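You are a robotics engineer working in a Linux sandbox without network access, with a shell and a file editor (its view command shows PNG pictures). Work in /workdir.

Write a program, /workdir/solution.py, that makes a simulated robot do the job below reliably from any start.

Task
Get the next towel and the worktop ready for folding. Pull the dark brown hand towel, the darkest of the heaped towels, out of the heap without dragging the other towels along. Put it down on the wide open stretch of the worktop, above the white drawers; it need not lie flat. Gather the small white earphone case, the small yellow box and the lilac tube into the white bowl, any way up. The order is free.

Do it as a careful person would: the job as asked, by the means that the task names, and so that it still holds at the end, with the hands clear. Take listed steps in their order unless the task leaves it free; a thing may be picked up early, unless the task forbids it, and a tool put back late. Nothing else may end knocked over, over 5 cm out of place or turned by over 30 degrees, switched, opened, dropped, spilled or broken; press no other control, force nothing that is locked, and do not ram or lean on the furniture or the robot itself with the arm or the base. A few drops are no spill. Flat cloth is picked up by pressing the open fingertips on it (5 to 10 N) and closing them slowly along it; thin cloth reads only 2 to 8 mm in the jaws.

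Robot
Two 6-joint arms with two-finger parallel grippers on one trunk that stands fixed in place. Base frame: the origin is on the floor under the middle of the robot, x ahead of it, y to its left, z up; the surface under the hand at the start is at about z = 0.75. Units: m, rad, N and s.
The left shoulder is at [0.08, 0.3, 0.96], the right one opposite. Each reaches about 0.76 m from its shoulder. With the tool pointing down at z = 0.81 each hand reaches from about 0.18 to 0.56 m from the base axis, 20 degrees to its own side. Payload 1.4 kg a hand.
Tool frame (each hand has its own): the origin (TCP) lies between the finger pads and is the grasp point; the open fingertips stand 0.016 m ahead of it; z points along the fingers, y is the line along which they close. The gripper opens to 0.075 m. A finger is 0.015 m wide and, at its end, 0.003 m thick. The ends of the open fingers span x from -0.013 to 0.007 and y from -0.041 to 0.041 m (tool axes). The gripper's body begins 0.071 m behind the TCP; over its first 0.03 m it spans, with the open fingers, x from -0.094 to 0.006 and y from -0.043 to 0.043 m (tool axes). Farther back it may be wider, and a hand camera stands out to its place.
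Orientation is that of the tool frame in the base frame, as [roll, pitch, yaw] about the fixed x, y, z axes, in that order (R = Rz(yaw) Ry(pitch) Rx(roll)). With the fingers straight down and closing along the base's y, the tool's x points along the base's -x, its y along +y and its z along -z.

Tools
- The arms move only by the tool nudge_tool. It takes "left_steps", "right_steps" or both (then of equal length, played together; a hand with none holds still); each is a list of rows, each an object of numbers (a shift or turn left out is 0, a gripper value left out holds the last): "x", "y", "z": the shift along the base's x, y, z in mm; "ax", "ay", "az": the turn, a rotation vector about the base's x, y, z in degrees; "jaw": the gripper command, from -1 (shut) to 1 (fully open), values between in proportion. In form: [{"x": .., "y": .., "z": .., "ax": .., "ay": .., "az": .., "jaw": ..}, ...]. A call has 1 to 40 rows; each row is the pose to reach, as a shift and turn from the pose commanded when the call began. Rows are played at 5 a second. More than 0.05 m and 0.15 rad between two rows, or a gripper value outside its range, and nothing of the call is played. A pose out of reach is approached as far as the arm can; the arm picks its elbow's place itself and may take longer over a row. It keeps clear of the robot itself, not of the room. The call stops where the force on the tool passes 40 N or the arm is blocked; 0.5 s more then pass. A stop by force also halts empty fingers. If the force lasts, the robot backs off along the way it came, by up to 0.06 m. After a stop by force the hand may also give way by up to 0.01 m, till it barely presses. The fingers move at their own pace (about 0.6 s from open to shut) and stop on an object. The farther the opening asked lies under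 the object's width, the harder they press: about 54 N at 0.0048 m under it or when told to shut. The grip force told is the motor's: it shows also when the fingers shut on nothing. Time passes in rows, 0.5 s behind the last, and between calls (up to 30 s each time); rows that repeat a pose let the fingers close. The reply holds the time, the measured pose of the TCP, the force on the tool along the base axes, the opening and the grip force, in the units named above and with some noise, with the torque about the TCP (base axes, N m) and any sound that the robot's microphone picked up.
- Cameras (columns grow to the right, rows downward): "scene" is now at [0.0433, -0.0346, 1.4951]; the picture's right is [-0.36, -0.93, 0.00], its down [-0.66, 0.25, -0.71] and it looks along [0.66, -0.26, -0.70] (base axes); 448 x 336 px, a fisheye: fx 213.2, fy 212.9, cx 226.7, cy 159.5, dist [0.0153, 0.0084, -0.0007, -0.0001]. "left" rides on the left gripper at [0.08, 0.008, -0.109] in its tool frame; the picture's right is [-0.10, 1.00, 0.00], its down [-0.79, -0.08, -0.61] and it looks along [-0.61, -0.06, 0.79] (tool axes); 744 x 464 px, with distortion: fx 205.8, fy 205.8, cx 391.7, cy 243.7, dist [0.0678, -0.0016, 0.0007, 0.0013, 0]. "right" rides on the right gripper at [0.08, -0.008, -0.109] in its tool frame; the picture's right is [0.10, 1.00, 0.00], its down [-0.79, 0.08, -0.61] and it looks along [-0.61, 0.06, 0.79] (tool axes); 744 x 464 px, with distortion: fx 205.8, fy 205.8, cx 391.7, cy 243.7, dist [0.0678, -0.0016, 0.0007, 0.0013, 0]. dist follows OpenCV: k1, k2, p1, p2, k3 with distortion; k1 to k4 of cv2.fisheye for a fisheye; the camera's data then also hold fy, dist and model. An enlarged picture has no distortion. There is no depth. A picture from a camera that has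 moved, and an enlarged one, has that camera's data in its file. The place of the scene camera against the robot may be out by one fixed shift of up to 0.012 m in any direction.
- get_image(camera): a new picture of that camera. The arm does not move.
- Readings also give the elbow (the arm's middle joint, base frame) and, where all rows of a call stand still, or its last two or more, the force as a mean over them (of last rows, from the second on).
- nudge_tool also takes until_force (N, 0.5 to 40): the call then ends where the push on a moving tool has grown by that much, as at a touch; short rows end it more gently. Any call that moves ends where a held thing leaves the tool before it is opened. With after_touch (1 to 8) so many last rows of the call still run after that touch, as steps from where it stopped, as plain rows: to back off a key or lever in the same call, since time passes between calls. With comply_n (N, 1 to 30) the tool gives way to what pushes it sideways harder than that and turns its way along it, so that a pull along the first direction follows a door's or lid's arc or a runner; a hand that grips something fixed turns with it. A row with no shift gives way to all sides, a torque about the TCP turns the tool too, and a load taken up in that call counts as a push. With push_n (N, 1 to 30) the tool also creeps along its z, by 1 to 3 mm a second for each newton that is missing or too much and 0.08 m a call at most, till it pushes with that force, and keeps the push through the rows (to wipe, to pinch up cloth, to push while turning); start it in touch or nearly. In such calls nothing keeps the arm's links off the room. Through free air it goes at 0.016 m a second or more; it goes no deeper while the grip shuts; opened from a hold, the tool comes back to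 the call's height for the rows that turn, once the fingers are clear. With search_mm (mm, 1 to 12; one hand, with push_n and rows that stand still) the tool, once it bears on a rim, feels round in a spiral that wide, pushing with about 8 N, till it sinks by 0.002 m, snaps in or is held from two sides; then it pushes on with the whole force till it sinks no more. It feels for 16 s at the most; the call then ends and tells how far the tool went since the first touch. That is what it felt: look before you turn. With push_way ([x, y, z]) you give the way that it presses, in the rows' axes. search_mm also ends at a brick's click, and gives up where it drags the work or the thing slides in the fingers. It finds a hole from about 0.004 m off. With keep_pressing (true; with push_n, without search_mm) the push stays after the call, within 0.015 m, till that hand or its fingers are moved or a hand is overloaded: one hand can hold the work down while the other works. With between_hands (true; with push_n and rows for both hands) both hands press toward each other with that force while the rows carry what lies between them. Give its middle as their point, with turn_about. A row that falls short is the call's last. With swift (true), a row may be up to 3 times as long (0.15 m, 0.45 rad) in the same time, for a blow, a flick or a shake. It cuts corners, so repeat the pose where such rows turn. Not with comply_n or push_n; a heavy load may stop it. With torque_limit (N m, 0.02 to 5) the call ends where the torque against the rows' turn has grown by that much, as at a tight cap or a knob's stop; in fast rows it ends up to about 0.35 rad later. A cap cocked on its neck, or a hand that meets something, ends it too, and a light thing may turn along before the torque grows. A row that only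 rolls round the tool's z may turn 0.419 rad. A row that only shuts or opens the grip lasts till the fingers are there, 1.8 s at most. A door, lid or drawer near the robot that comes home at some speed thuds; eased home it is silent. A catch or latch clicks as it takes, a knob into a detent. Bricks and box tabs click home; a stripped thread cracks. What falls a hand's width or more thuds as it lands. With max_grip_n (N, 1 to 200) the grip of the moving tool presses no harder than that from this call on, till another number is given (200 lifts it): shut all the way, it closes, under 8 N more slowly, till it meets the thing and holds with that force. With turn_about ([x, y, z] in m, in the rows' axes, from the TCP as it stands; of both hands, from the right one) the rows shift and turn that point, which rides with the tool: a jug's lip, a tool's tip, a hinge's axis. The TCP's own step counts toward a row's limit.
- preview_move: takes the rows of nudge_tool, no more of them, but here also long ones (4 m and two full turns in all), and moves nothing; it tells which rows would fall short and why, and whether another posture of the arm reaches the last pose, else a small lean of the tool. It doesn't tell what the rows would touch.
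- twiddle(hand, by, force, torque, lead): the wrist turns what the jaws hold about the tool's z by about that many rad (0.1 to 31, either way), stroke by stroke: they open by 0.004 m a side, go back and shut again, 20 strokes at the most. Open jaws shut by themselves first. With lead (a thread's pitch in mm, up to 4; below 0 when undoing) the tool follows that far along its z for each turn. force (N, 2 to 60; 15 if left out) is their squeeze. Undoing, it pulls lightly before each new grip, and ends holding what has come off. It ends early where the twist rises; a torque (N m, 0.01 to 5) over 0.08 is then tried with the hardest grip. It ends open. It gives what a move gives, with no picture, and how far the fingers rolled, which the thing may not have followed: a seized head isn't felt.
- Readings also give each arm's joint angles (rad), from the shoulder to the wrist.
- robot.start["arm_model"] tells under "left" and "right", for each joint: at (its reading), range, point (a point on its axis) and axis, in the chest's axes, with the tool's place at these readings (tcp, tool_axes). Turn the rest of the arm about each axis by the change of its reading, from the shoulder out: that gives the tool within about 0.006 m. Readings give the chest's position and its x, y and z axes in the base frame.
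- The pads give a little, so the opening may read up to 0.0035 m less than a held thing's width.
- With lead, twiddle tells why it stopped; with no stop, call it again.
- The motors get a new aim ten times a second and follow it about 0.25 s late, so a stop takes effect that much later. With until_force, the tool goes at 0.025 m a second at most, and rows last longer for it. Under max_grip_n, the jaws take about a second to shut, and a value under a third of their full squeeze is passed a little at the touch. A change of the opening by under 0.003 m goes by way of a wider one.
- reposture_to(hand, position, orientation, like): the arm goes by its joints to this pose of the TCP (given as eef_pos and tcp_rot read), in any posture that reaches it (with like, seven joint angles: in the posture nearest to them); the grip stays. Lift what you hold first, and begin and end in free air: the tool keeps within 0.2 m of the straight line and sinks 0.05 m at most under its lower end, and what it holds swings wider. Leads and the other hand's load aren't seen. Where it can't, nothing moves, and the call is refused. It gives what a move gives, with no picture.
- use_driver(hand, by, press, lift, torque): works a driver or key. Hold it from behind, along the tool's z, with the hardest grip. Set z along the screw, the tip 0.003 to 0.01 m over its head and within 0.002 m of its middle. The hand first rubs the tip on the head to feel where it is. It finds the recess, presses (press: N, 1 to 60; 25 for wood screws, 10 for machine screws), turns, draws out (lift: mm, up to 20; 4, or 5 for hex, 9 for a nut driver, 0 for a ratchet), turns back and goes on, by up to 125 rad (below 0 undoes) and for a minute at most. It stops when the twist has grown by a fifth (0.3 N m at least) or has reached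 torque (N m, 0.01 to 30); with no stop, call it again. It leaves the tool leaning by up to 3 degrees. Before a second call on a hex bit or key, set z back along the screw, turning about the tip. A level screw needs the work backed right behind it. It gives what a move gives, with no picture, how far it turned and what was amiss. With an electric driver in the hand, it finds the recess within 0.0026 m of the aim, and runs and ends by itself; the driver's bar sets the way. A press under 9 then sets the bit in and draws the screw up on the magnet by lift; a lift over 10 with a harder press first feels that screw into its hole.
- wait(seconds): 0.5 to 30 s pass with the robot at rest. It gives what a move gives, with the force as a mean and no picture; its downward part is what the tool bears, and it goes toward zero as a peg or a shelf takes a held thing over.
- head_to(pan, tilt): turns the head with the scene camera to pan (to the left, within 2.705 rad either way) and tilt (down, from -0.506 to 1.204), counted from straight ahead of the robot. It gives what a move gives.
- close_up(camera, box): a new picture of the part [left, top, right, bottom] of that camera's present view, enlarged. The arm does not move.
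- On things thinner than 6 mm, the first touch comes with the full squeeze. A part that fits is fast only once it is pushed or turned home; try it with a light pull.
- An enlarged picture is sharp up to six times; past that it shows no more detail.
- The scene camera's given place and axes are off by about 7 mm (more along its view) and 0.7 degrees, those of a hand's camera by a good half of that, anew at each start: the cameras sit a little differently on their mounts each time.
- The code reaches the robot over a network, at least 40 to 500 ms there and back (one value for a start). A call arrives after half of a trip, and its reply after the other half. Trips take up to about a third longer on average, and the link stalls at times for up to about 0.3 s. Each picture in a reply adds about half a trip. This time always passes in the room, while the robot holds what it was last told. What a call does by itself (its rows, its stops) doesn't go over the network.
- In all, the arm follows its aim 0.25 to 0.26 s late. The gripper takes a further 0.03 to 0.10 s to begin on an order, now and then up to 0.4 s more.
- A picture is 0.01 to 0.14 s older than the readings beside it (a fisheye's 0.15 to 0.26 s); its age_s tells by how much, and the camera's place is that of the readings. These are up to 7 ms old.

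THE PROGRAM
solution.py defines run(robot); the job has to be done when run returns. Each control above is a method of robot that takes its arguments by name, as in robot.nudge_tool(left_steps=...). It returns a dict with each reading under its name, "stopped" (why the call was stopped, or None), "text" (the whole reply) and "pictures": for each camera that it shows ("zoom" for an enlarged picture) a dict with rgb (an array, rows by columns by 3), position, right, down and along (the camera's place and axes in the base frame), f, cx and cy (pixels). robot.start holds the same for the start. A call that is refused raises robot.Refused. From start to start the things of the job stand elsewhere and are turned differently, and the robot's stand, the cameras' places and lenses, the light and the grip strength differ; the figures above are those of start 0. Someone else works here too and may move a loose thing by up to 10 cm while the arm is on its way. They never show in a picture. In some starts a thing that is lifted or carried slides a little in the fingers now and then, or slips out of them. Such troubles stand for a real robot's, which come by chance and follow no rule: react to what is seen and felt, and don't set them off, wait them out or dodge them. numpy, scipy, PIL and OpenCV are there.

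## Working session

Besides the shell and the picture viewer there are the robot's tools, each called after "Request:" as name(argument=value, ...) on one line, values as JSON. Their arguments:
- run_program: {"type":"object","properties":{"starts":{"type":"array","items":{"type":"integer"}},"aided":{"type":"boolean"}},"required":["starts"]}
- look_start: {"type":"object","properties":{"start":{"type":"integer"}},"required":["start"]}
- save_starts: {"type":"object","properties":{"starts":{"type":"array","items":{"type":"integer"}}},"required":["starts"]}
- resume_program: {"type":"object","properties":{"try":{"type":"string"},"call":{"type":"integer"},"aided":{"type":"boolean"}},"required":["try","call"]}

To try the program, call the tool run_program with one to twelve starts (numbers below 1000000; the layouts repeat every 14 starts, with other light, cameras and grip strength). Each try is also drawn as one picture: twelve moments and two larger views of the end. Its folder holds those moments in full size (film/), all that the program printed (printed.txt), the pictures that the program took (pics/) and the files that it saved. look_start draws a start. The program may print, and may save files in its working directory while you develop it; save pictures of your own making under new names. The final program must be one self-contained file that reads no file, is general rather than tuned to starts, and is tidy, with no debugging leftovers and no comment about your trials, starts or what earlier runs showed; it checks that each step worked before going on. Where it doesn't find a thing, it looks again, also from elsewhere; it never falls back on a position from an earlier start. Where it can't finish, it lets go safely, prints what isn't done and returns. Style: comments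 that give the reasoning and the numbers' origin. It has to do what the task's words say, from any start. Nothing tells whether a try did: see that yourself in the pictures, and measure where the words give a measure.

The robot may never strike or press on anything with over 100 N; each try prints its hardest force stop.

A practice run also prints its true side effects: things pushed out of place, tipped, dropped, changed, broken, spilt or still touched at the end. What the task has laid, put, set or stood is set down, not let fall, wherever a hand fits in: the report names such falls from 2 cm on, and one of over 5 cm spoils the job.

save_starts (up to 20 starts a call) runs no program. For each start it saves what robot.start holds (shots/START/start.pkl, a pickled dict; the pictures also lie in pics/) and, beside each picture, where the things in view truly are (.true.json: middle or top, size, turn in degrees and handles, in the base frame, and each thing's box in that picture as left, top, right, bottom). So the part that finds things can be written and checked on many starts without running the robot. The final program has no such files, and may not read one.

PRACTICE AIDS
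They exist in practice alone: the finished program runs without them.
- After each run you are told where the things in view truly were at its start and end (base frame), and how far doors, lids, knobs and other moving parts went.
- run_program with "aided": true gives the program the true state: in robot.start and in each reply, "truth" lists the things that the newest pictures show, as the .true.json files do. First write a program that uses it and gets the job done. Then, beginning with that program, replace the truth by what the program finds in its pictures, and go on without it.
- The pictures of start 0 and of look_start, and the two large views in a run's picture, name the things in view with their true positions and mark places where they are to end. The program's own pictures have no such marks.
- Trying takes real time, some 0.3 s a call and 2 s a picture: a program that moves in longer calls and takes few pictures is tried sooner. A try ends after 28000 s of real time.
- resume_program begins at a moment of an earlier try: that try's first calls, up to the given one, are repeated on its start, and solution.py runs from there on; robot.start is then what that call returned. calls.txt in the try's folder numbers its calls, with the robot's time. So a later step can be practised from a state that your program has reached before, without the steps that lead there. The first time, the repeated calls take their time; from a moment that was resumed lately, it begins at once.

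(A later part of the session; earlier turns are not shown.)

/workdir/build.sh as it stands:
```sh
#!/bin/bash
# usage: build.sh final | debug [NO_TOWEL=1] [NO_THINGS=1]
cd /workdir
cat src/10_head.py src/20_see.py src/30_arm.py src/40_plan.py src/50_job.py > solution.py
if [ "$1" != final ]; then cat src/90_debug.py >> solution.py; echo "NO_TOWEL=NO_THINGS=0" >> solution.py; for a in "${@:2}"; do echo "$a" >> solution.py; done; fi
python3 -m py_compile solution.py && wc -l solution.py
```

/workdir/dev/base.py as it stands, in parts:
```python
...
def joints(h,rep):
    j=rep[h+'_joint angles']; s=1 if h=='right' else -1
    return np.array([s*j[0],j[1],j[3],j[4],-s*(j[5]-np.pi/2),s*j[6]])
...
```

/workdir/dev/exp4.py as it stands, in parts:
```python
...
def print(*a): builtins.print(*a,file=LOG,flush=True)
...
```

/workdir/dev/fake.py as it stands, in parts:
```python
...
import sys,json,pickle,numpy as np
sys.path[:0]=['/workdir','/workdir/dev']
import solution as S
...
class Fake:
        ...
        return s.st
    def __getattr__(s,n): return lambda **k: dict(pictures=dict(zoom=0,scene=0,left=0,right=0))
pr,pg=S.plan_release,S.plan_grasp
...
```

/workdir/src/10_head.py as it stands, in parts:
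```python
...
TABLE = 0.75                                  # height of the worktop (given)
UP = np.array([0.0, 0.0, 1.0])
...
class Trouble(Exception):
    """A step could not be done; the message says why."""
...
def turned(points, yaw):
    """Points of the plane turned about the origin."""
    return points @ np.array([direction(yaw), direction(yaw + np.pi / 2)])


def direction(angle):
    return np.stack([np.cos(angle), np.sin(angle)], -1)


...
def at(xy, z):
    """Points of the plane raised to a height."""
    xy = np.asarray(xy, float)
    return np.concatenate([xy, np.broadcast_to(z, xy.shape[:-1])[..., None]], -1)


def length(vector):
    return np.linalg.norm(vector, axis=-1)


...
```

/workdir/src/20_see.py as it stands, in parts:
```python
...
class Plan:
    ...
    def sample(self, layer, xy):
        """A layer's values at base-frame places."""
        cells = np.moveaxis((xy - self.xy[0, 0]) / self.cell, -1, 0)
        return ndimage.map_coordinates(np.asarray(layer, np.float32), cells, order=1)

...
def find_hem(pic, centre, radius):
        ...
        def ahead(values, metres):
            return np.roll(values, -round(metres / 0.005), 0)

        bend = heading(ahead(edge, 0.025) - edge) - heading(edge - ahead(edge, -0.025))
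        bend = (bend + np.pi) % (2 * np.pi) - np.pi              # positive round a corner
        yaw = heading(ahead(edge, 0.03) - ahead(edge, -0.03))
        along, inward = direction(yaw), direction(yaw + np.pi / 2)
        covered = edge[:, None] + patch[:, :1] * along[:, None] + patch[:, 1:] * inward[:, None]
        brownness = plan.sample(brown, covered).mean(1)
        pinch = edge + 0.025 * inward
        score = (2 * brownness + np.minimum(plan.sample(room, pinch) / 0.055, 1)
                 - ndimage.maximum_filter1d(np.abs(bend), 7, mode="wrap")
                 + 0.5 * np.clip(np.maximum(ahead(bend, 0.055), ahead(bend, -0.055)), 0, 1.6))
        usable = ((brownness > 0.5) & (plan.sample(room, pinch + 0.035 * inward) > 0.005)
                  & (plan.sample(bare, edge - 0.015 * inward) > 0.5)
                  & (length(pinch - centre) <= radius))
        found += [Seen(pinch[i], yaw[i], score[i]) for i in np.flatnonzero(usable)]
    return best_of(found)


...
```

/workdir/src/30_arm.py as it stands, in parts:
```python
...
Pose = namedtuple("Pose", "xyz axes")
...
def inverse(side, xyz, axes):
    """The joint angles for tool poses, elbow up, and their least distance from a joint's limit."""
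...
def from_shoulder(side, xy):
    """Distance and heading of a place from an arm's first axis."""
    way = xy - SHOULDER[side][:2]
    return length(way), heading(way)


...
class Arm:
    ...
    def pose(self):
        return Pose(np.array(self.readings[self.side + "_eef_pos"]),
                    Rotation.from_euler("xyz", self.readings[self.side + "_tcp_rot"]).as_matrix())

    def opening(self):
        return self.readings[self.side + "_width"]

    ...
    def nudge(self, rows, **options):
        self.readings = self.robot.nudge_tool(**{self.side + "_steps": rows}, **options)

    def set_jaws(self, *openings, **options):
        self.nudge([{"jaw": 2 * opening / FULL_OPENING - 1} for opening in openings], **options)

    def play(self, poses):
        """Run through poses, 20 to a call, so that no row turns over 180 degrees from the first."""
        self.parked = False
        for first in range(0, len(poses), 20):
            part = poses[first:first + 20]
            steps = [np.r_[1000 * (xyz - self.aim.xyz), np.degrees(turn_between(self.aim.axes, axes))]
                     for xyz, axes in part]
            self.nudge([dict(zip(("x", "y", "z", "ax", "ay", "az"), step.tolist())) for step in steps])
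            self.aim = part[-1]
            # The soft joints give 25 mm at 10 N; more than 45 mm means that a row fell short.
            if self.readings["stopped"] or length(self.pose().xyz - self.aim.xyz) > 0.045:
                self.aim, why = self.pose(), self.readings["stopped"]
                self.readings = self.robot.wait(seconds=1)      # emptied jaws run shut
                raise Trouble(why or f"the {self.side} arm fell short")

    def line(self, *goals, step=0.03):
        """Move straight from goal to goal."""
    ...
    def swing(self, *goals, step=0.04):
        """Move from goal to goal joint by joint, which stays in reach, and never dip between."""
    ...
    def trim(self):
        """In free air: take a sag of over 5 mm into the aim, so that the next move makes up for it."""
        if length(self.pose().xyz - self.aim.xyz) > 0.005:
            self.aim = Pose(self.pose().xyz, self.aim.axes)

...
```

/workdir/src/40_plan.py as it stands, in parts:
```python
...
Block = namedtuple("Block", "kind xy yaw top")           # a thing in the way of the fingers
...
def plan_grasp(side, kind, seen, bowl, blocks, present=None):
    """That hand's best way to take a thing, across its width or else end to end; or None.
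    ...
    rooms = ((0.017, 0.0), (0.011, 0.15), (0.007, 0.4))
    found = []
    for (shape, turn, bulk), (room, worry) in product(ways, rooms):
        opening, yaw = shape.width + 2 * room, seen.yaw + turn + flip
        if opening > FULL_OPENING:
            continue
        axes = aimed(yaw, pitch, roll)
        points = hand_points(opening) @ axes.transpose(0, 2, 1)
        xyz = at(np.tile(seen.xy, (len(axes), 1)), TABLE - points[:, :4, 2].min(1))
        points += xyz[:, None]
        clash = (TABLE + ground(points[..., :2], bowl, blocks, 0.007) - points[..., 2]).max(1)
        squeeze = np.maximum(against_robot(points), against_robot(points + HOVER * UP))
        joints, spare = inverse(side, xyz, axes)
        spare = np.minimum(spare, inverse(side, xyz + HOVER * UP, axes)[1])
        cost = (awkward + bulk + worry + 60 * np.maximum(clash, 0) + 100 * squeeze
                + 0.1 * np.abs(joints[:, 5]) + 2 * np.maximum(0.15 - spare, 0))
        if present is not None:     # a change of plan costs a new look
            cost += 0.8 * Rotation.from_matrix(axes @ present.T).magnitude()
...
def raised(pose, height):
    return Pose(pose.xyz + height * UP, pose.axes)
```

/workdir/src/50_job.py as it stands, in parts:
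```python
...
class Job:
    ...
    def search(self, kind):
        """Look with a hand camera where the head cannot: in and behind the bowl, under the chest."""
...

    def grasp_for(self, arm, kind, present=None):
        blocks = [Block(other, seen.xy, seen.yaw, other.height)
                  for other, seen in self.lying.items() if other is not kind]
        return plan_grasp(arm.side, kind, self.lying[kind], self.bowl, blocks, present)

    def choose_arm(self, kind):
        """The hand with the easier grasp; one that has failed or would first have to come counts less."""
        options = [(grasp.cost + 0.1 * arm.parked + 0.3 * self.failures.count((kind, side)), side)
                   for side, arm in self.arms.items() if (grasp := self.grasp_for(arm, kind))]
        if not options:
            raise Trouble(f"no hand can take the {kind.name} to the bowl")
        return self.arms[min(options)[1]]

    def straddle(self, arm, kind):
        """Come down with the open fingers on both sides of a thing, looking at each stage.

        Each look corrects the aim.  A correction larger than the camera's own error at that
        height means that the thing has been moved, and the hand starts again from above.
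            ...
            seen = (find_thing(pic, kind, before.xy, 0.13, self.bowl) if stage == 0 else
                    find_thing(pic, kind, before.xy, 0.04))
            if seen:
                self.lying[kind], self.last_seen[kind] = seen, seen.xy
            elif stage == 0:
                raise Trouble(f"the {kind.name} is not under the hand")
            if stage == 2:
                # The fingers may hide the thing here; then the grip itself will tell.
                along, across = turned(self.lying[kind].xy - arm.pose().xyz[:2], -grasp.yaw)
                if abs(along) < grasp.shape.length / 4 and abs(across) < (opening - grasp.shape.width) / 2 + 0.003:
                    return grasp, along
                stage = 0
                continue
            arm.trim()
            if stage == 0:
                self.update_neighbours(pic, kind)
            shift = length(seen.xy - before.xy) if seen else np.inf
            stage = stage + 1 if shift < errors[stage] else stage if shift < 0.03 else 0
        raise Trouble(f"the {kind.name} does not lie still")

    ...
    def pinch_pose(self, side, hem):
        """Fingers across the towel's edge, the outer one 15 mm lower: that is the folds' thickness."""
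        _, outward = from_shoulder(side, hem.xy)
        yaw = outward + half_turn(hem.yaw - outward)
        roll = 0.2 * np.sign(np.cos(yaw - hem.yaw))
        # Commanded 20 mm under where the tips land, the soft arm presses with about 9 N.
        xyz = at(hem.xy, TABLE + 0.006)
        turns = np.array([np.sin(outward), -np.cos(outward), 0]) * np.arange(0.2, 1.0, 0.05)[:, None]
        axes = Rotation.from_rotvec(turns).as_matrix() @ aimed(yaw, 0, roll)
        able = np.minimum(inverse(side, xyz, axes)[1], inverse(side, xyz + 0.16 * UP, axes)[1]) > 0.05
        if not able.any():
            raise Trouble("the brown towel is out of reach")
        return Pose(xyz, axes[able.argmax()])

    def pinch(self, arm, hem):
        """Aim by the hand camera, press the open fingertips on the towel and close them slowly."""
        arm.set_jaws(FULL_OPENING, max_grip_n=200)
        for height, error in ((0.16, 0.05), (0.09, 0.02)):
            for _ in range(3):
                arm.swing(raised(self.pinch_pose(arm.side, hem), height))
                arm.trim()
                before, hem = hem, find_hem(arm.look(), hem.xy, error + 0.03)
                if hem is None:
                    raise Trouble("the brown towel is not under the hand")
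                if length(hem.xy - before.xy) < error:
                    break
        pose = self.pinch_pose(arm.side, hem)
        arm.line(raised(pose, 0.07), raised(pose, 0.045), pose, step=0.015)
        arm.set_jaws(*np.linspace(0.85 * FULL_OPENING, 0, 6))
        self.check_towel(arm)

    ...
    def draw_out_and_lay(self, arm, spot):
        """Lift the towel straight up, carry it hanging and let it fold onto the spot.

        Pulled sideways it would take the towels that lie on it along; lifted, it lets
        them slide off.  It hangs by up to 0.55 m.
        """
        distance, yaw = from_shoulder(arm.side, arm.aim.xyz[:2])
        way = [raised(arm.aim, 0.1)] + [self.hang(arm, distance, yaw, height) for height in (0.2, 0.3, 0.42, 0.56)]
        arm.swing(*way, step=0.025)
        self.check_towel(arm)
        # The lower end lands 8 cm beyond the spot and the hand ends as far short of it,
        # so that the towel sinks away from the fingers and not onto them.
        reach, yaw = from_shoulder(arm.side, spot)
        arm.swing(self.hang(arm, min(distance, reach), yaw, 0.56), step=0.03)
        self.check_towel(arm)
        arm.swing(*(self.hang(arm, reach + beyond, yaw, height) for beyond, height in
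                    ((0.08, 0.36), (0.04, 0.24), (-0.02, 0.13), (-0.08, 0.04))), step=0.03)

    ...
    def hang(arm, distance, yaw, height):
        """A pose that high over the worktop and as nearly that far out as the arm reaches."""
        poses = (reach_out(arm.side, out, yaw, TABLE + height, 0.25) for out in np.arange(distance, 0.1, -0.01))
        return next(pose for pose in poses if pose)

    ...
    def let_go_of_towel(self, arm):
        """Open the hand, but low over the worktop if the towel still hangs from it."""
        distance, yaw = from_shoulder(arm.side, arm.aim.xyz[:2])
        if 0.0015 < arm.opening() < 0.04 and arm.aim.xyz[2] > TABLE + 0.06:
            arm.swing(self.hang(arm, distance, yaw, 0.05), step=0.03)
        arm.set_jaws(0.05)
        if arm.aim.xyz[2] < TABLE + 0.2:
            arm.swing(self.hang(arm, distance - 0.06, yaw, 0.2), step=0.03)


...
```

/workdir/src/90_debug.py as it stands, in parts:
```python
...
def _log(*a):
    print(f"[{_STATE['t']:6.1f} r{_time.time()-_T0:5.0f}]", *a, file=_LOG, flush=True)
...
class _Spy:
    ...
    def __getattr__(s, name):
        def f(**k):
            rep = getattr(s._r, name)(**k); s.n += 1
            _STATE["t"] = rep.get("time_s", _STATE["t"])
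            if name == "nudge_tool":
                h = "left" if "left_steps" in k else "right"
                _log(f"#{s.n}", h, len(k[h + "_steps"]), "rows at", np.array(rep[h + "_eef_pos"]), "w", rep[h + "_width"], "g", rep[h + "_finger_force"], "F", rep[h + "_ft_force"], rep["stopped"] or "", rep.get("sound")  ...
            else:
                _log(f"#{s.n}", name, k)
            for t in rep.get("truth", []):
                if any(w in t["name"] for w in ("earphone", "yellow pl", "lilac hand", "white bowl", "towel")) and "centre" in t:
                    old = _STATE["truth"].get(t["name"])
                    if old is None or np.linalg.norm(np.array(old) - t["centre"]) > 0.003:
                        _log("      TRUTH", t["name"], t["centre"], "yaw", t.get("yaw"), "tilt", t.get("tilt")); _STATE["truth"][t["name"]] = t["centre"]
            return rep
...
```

```bash
cd /workdir && python3 - <<'E'
import re
def sub(f,a,b):
    s=open(f).read(); assert s.count(a)==1,(f,a,s.count(a)); open(f,'w').write(s.replace(a,b))
sub('src/30_arm.py','''            self.nudge([dict(zip(("x", "y", "z", "ax", "ay", "az"), step.tolist())) for step in steps])
            self.aim = part[-1]
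            # The soft joints give 25 mm at 10 N; more than 45 mm means that a row fell short.
            if self.readings["stopped"] or length(self.pose().xyz - self.aim.xyz) > 0.045:
                self.aim, why = self.pose(), self.readings["stopped"]
                self.readings = self.robot.wait(seconds=1)      # emptied jaws run shut
                raise Trouble(why or f"the {self.side} arm fell short")
''','''            rows = [dict(zip(("x", "y", "z", "ax", "ay", "az"), step.tolist())) for step in steps]
            # A row out of reach ends a call without a word, and only the preview tells
            # that from the sag of the soft joints.
            preview = self.robot.preview_move(**{self.side + "_steps": rows})
            self.nudge(rows)
            self.aim, why = part[-1], self.readings["stopped"]
            if f"{self.side} hand would fall short" in preview and self.off_aim() > 0.02:
                why = why or f"the {self.side} arm fell short"
            if why:
                self.aim = self.pose()
                self.readings = self.robot.wait(seconds=1)      # emptied jaws run shut
                raise Trouble(why)
''')
sub('src/30_arm.py','''        if length(self.pose().xyz - self.aim.xyz) > 0.005:
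''','''        if self.off_aim() > 0.005:
''')
sub('src/30_arm.py','''    def opening(self):
''','''    def off_aim(self):
        return length(self.pose().xyz - self.aim.xyz)

    def opening(self):
''')
sub('src/40_plan.py','''    return Pose(pose.xyz + height * UP, pose.axes)
''','''    return Pose(pose.xyz + height * UP, pose.axes)


def backed_off(pose, distance):
    return Pose(pose.xyz - distance * pose.axes[:, 2], pose.axes)
''')
sub('src/50_job.py','''inverse(side, xyz + 0.16 * UP, axes)[1]) > 0.05''','''inverse(side, xyz + 0.06 * UP, axes)[1]) > 0.04''')
sub('src/50_job.py','''        for height, error in ((0.16, 0.05), (0.09, 0.02)):
            for _ in range(3):
                arm.swing(raised(self.pinch_pose(arm.side, hem), height))
''','''        for distance, error in ((0.17, 0.05), (0.1, 0.02)):
            for _ in range(3):
                arm.swing(backed_off(self.pinch_pose(arm.side, hem), distance))
''')
sub('src/50_job.py','''arm.line(raised(pose, 0.07), raised(pose, 0.045), pose, step=0.015)''','''arm.line(raised(pose, 0.06), raised(pose, 0.045), pose, step=0.015)''')
sub('src/50_job.py','''way = [raised(arm.aim, 0.1)] +''','''way = [raised(arm.aim, 0.06)] +''')
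sub('src/50_job.py','''        """A pose that high over the worktop and as nearly that far out as the arm reaches."""
''','''        """A pose that high over the worktop and as nearly that far out as the arm reaches."""
        distance = min(distance, 0.76 - 0.45 * height)      # high and stretched, it sags by 6 cm
''')
sub('src/50_job.py','''        if 0.0015 < arm.opening() < 0.04 and arm.aim.xyz[2] > TABLE + 0.06:
            arm.swing(self.hang(arm, distance, yaw, 0.05), step=0.03)
        arm.set_jaws(0.05)
''','''        try:
            if 0.0015 < arm.opening() < 0.04 and arm.aim.xyz[2] > TABLE + 0.06:
                arm.swing(self.hang(arm, distance, yaw, 0.05), step=0.03)
        finally:
            arm.set_jaws(0.05)
''')
sub('src/20_see.py','''        pinch = edge + 0.025 * inward
''','''        pinch = edge + 0.025 * inward
        corner = np.clip(bend, 0, 1.6) * plan.sample(plan.seen, edge - 0.01 * inward)
''')
sub('src/20_see.py','''0.5 * np.clip(np.maximum(ahead(bend, 0.055), ahead(bend, -0.055)), 0, 1.6))''','''0.5 * np.maximum(ahead(corner, 0.055), ahead(corner, -0.055)))''')
# grasps
sub('src/40_plan.py','''        xyz = at(np.tile(seen.xy, (len(axes), 1)), TABLE - points[:, :4, 2].min(1))
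''','''        # The fingertips, not the TCP, must come down evenly on both sides.
        across = direction(yaw + np.pi / 2)
        aside = (points[:, :4, :2].mean(1) * across).sum(1, keepdims=True) * across
        xyz = at(seen.xy - aside, TABLE - points[:, :4, 2].min(1))
''')
sub('src/50_job.py','''    def grasp_for(self, arm, kind, present=None):
        blocks = [Block(other, seen.xy, seen.yaw, other.height)
                  for other, seen in self.lying.items() if other is not kind]
        return plan_grasp(arm.side, kind, self.lying[kind], self.bowl, blocks, present)

    def choose_arm(self, kind):
        """The hand with the easier grasp; one that has failed or would first have to come counts less."""
        options = [(grasp.cost + 0.1 * arm.parked + 0.3 * self.failures.count((kind, side)), side)
                   for side, arm in self.arms.items() if (grasp := self.grasp_for(arm, kind))]
        if not options:
''','''    def grasp_for(self, arm, kind, present=None):
        blocks = [Block(other, seen.xy, seen.yaw, other.height)
                  for other, seen in self.lying.items() if other is not kind]
        return plan_grasp(arm.side, kind, self.lying[kind], self.bowl, blocks, present)

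    def choose_arm(self, kind):
        """The hand with the easier grasp; one that has failed or must first come counts less."""
        options = []
        for side, arm in self.arms.items():
            if grasp := self.grasp_for(arm, kind):
                # The hand may find the thing 3 cm farther out than the head did, and from
                # 0.55 m on it has to lean more for each centimetre.
                stretch = 8 * max(0, from_shoulder(side, self.lying[kind].xy)[0] - 0.52)
                failed = self.failures.count((kind, side))
                options.append((grasp.cost + stretch + 0.1 * arm.parked + 0.3 * failed, side))
        if not options:
''')
sub('src/50_job.py','''                along, across = turned(self.lying[kind].xy - arm.pose().xyz[:2], -grasp.yaw)
                if abs(along) < grasp.shape.length / 4 and abs(across) < (opening - grasp.shape.width) / 2 + 0.003:
                    return grasp, along
''','''                along, across = turned(self.lying[kind].xy - arm.pose().xyz[:2], -grasp.yaw)
                between = (abs(along) < grasp.shape.length / 4
                           and abs(across) < (opening - grasp.shape.width) / 2 + 0.003)
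                # A finger that stands on the thing holds the hand up by 2 cm or more.
                if between and arm.pose().xyz[2] - grasp.pose.xyz[2] < 0.02:
                    return grasp, along
''')
E
python3 - <<'E'
import re,glob
# how high above the plan did good grasps end?
import numpy as np
ds=[]
for f in sorted(glob.glob('/workdir/runs/0[01][067]_start*/log.txt')):
    L=open(f).read().split('\n'); z=None
    for i,l in enumerate(L):
        m=re.search(r'rows at \[\s*(\S+)\s+(\S+)\s+(\S+)\s*\].*F \[.*, (\S+)\]',l)
        if m: z=float(m.group(3)); F=m.group(4)
        m=re.search(r'straddle +(\w+) (\w+) -> \(\(P\(\[\s*(\S+)\s+(\S+)\s+(\S+)\s*\] lean (\d+)',l)
        if m: ds.append((round(z-float(m.group(5)),3),f.split('/')[3],m.group(1),m.group(2),m.group(6),F))
ds.sort(); print(len(ds)); print(ds[:5]); print(*ds[-12:],sep='\n')
E
```

```text
19
[(0.0, '010_start10', 'right', 'tube', '10', '2.2'), (0.0, '010_start11', 'right', 'box', '0', '4.0'), (0.001, '010_start0', 'right', 'box', '20', '4.0'), (0.001, '010_start10', 'right', 'box', '10', '1.9'), (0.001, '010_start3', 'right', 'tube', '20', '4.1')]
(0.002, '010_start6', 'right', 'case', '10', '1.9')
(0.002, '010_start6', 'right', 'tube', '10', '2.2')
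(0.003, '010_start10', 'right', 'case', '10', '1.3')
(0.003, '010_start11', 'right', 'case', '0', '1.5')
(0.003, '010_start3', 'left', 'box', '21', '3.2')
(0.005, '010_start0', 'right', 'case', '20', '1.7')
(0.006, '010_start11', 'right', 'tube', '0', '2.0')
(0.008, '010_start3', 'left', 'case', '31', '3.3')
(0.012, '010_start4', 'left', 'tube', '10', '1.9')
(0.013, '010_start6', 'left', 'box', '20', '2.0')
(0.014, '010_start0', 'right', 'tube', '20', '2.0')
(0.036, '010_start6', 'left', 'case', '31', '7.8')
```

```bash
cd /workdir && grep -h straddle runs/007_start1/log.txt | head -3 | cut -c1-200; python3 - <<'E'
import re,glob
import numpy as np
ds=[]
for f in sorted(glob.glob('/workdir/runs/0*_start*/log.txt')):
    L=open(f).read().split('\n'); z=None; pz=None
    for i,l in enumerate(L):
        m=re.search(r'rows at \[\s*(\S+)\s+(\S+)\s+(\S+)\s*\].*F \[.*, (\S+)\]',l)
        if m: z=float(m.group(3)); F=m.group(4)
        m=re.search(r'plan_grasp .*-> \(P\(\[\s*(\S+)\s+(\S+)\s+(\S+)\s*\] lean (\d+)',l)
        if m: pz=float(m.group(3)); lean=m.group(4)
        m=re.search(r'straddle +(\w+) (\w+) ->',l)
        if m and pz: ds.append((round(z-pz,3),f.split('/')[3],m.group(1),m.group(2),lean,F))
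ds.sort(); print(len(ds)); print(ds[:3]); print(*ds[-12:],sep='\n')
E
```

```text
[  19.7 r   29] straddle  right case -> ((right, P([ 0.376 -0.186  0.767] lean 20 hd -15), 6.021, 0.065, 0.507), -0.006)
[  48.5 r   87] straddle  right box -> ((right, P([ 0.441 -0.15   0.767] lean 20 hd -21), 5.917, 0.062, 0.436), 0.002)
[  70.5 r  129] straddle  right tube -> ((right, P([ 0.317 -0.104  0.767] lean 20 hd 9), 0.157, 0.055, 0.412), 0.003)
19
[(0.0, '010_start10', 'right', 'tube', '10', '2.2'), (0.0, '010_start11', 'right', 'box', '0', '4.0'), (0.001, '010_start0', 'right', 'box', '20', '4.0')]
(0.002, '010_start6', 'right', 'case', '10', '1.9')
(0.002, '010_start6', 'right', 'tube', '10', '2.2')
(0.003, '010_start10', 'right', 'case', '10', '1.3')
(0.003, '010_start11', 'right', 'case', '0', '1.5')
(0.003, '010_start3', 'left', 'box', '21', '3.2')
(0.005, '010_start0', 'right', 'case', '20', '1.7')
(0.006, '010_start11', 'right', 'tube', '0', '2.0')
(0.008, '010_start3', 'left', 'case', '31', '3.3')
(0.012, '010_start4', 'left', 'tube', '10', '1.9')
(0.013, '010_start6', 'left', 'box', '20', '2.0')
(0.014, '010_start0', 'right', 'tube', '20', '2.0')
(0.036, '010_start6', 'left', 'case', '31', '7.8')
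```

```bash
cd /workdir && python3 - <<'E'
import re,glob
import numpy as np
ds=[]
for f in sorted(glob.glob('/workdir/runs/0*_start*/log.txt')):
    L=open(f).read().split('\n'); z=None; pz=None
    for i,l in enumerate(L):
        m=re.search(r'rows at \[\s*(\S+)\s+(\S+)\s+(\S+)\s*\].*F \[.*, (\S+)\]',l)
        if m: z=float(m.group(3)); F=m.group(4)
        m=re.search(r'straddle +(\w+) (\w+) ->.*P\(\[\s*(\S+)\s+(\S+)\s+(\S+)\s*\] lean (\d+)',l)
        if m:
            nxt=next((re.search(r' w (\S+)',x).group(1) for x in L[i:] if 'rows at' in x),None)
            ds.append((round(z-float(m.group(5)),3),f.split('/')[3],m.group(1),m.group(2),m.group(6),F,nxt))
ds.sort(); print(len(ds)); print(ds[:3]); print(*ds[-14:],sep='\n')
E
```

```text
57
[(0.0, '007_start10', 'right', 'box', '10', '2.6', '0.027'), (0.0, '007_start10', 'right', 'tube', '10', '2.7', '0.0205'), (0.0, '007_start13', 'right', 'tube', '10', '2.7', '0.0205')]
(0.008, '007_start7', 'left', 'case', '30', '1.2', '0.0307')
(0.008, '010_start3', 'left', 'case', '31', '3.3', '0.0313')
(0.009, '007_start12', 'right', 'tube', '20', '1.2', '0.0205')
(0.01, '007_start4', 'left', 'tube', '10', '2.3', '0.0203')
(0.012, '007_start0', 'right', 'tube', '20', '1.2', '0.0202')
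(0.012, '007_start5', 'left', 'box', '10', '2.3', '0.0279')
(0.012, '010_start4', 'left', 'tube', '10', '1.9', '0.0199')
(0.013, '007_start12', 'left', 'case', '6', '1.7', '0.0306')
(0.013, '007_start3', 'left', 'box', '30', '0.8', '0.0275')
(0.013, '010_start6', 'left', 'box', '20', '2.0', '0.0274')
(0.014, '010_start0', 'right', 'tube', '20', '2.0', '0.0202')
(0.016, '007_start7', 'left', 'box', '10', '1.7', '0.0272')
(0.026, '007_start2', 'right', 'case', '10', '2.2', '0.0301')
(0.036, '010_start6', 'left', 'case', '31', '7.8', '0.0')
```

```bash
cd /workdir && cat > dev/ed.py <<'E'
def sub(f,a,b):
    f='/workdir/src/'+f
    s=open(f).read(); assert s.count(a)==1,(f,a,s.count(a)); open(f,'w').write(s.replace(a,b))
E
python3 - <<'E'
import sys; sys.path.insert(0,'/workdir/dev')
from ed import sub
sub('50_job.py','''                along, across = turned(self.lying[kind].xy - arm.pose().xyz[:2], -grasp.yaw)
                between = (abs(along) < grasp.shape.length / 4
                           and abs(across) < (opening - grasp.shape.width) / 2 + 0.003)
                # A finger that stands on the thing holds the hand up by 2 cm or more.
                if between and arm.pose().xyz[2] - grasp.pose.xyz[2] < 0.02:
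                    return grasp, along
''','''                off = self.lying[kind].xy - before.xy + (grasp.pose.xyz - arm.pose().xyz)[:2]
                along, across = turned(off, -grasp.yaw)
                room = (opening - grasp.shape.width) / 2
                if abs(along) < grasp.shape.length / 4 and abs(across) < room + 0.003:
                    return grasp, along
''')
s=open('/workdir/dev/fake.py').read()
s=s.replace("    def __getattr__(s,n):","    def wait(s,**k): return s.st\n    def __getattr__(s,n):")
open('/workdir/dev/fake.py','w').write(s)
s=open('/workdir/src/90_debug.py').read()
s=s.replace('''            else:
                _log(f"#{s.n}", name, k)''','''            elif name == "preview_move":
                if "short" in rep["text"]: _log(f"#{s.n}", "PREVIEW", rep["text"])
            else:
                _log(f"#{s.n}", name, k)''')
open('/workdir/src/90_debug.py','w').write(s)
E
./build.sh final && python3 dev/fake.py 0 1 2 3 4 5 6 7 8 9 10 11 12 13 && ./build.sh debug
```

```text
1132 solution.py
Done.
0 100 51 case r z0.767 l20 r0 o17 > l44 [ 10. -20.] t0 z0.779 |  box r z0.767 l20 r0 o17 > l44 [10. 25.] t0 z0.782 | tube r z0.767 l20 r0 o17 > l36 [-20. -15.] t0 z0.798
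Done.
1 94 50 case r z0.767 l10 r0 o17 > l24 [ 0. 20.] t0 z0.778 |  box r z0.767 l10 r0 o17 > l28 [ 10. -25.] t0 z0.780 | tube r z0.767 l10 r0 o17 > l20 [-20.  15.] t0 z0.802
Done.
2 113 54 case r z0.767 l10 r0 o17 > l20 [-0. 20.] t0 z0.777 |  box l z0.766 l0 r0 o17 > l8 [ 10. -25.] t30 z0.778 | tube r z0.767 l10 r0 o17 > l16 [-20.  15.] t0 z0.802
Done.
3 101 51 case l z0.767 l10 r0 o17 > l8 [ -0. -20.] t0 z0.774 |  box r z0.767 l20 r0 o17 > l36 [10. 25.] t-15 z0.780 | tube r z0.767 l20 r0 o17 > l28 [-10.  20.] t0 z0.803
Done.
4 97 50 case l z0.766 l0 r0 o17 > l0 [ -0. -15.] t0 z0.771 |  box l z0.766 l0 r0 o17 > l0 [ 0. 25.] t0 z0.777 | tube l z0.767 l10 r0 o17 > l8 [10. 25.] t0 z0.801
Done.
5 104 52 case l z0.767 l30 r0 o17 > l20 [-10. -20.] t0 z0.775 |  box l z0.767 l10 r0 o17 > l8 [-0. 25.] t0 z0.777 | tube r z0.767 l10 r-0 o17 > l20 [-20.  10.] t0 z0.803
Done.
6 95 50 case r z0.767 l10 r0 o17 > l24 [10. 20.] t0 z0.776 |  box r z0.767 l10 r0 o17 > l24 [ 10. -25.] t0 z0.779 | tube r z0.767 l10 r0 o17 > l20 [-10.  20.] t0 z0.801
Done.
7 109 53 case r z0.767 l20 r0 o17 > l28 [ 0. 20.] t0 z0.776 |  box l z0.767 l10 r0 o17 > l20 [ 10. -25.] t30 z0.777 | tube r z0.767 l20 r0 o17 > l24 [-20.  15.] t0 z0.801
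Done.
8 109 54 case r z0.767 l10 r-0 o17 > l16 [ 10. -20.] t0 z0.775 |  box l z0.767 l10 r0 o17 > l4 [-20.  15.] t15 z0.780 | tube r z0.767 l10 r-0 o17 > l12 [-10. -20.] t0 z0.800
Done.
9 102 51 case r z0.768 l10 r0 o17 > l20 [ 10. -20.] t-15 z0.781 |  box l z0.767 l10 r-0 o17 > l12 [-0. 25.] t30 z0.778 | tube l z0.767 l20 r0 o17 > l20 [10. 25.] t30 z0.801
Done.
10 98 50 case r z0.768 l10 r0 o17 > l16 [  0. -20.] t0 z0.782 |  box r z0.767 l10 r0 o17 > l20 [10. 25.] t0 z0.777 | tube r z0.767 l10 r0 o17 > l20 [ 0. 25.] t0 z0.804
Done.
11 96 50 case r z0.766 l0 r0 o17 > l12 [10. 20.] t0 z0.775 |  box r z0.766 l0 r0 o17 > l12 [ 10. -25.] t0 z0.777 | tube r z0.766 l0 r0 o17 > l8 [-10.  20.] t0 z0.800
Done.
12 110 52 case l z0.770 l6 r-6 o17 > l4 [-0. 20.] t0 z0.777 |  box l z0.766 l0 r0 o17 > l4 [ -0. -25.] t0 z0.777 | tube r z0.767 l20 r-0 o17 > l44 [-10.  15.] t-30 z0.799
Done.
13 104 52 case l z0.766 l0 r0 o17 > l8 [ -0. -20.] t0 z0.775 |  box r z0.767 l10 r0 o17 > l32 [10. 25.] t-15 z0.783 | tube r z0.767 l10 r0 o17 > l20 [-10.  20.] t30 z0.803
1190 solution.py
```

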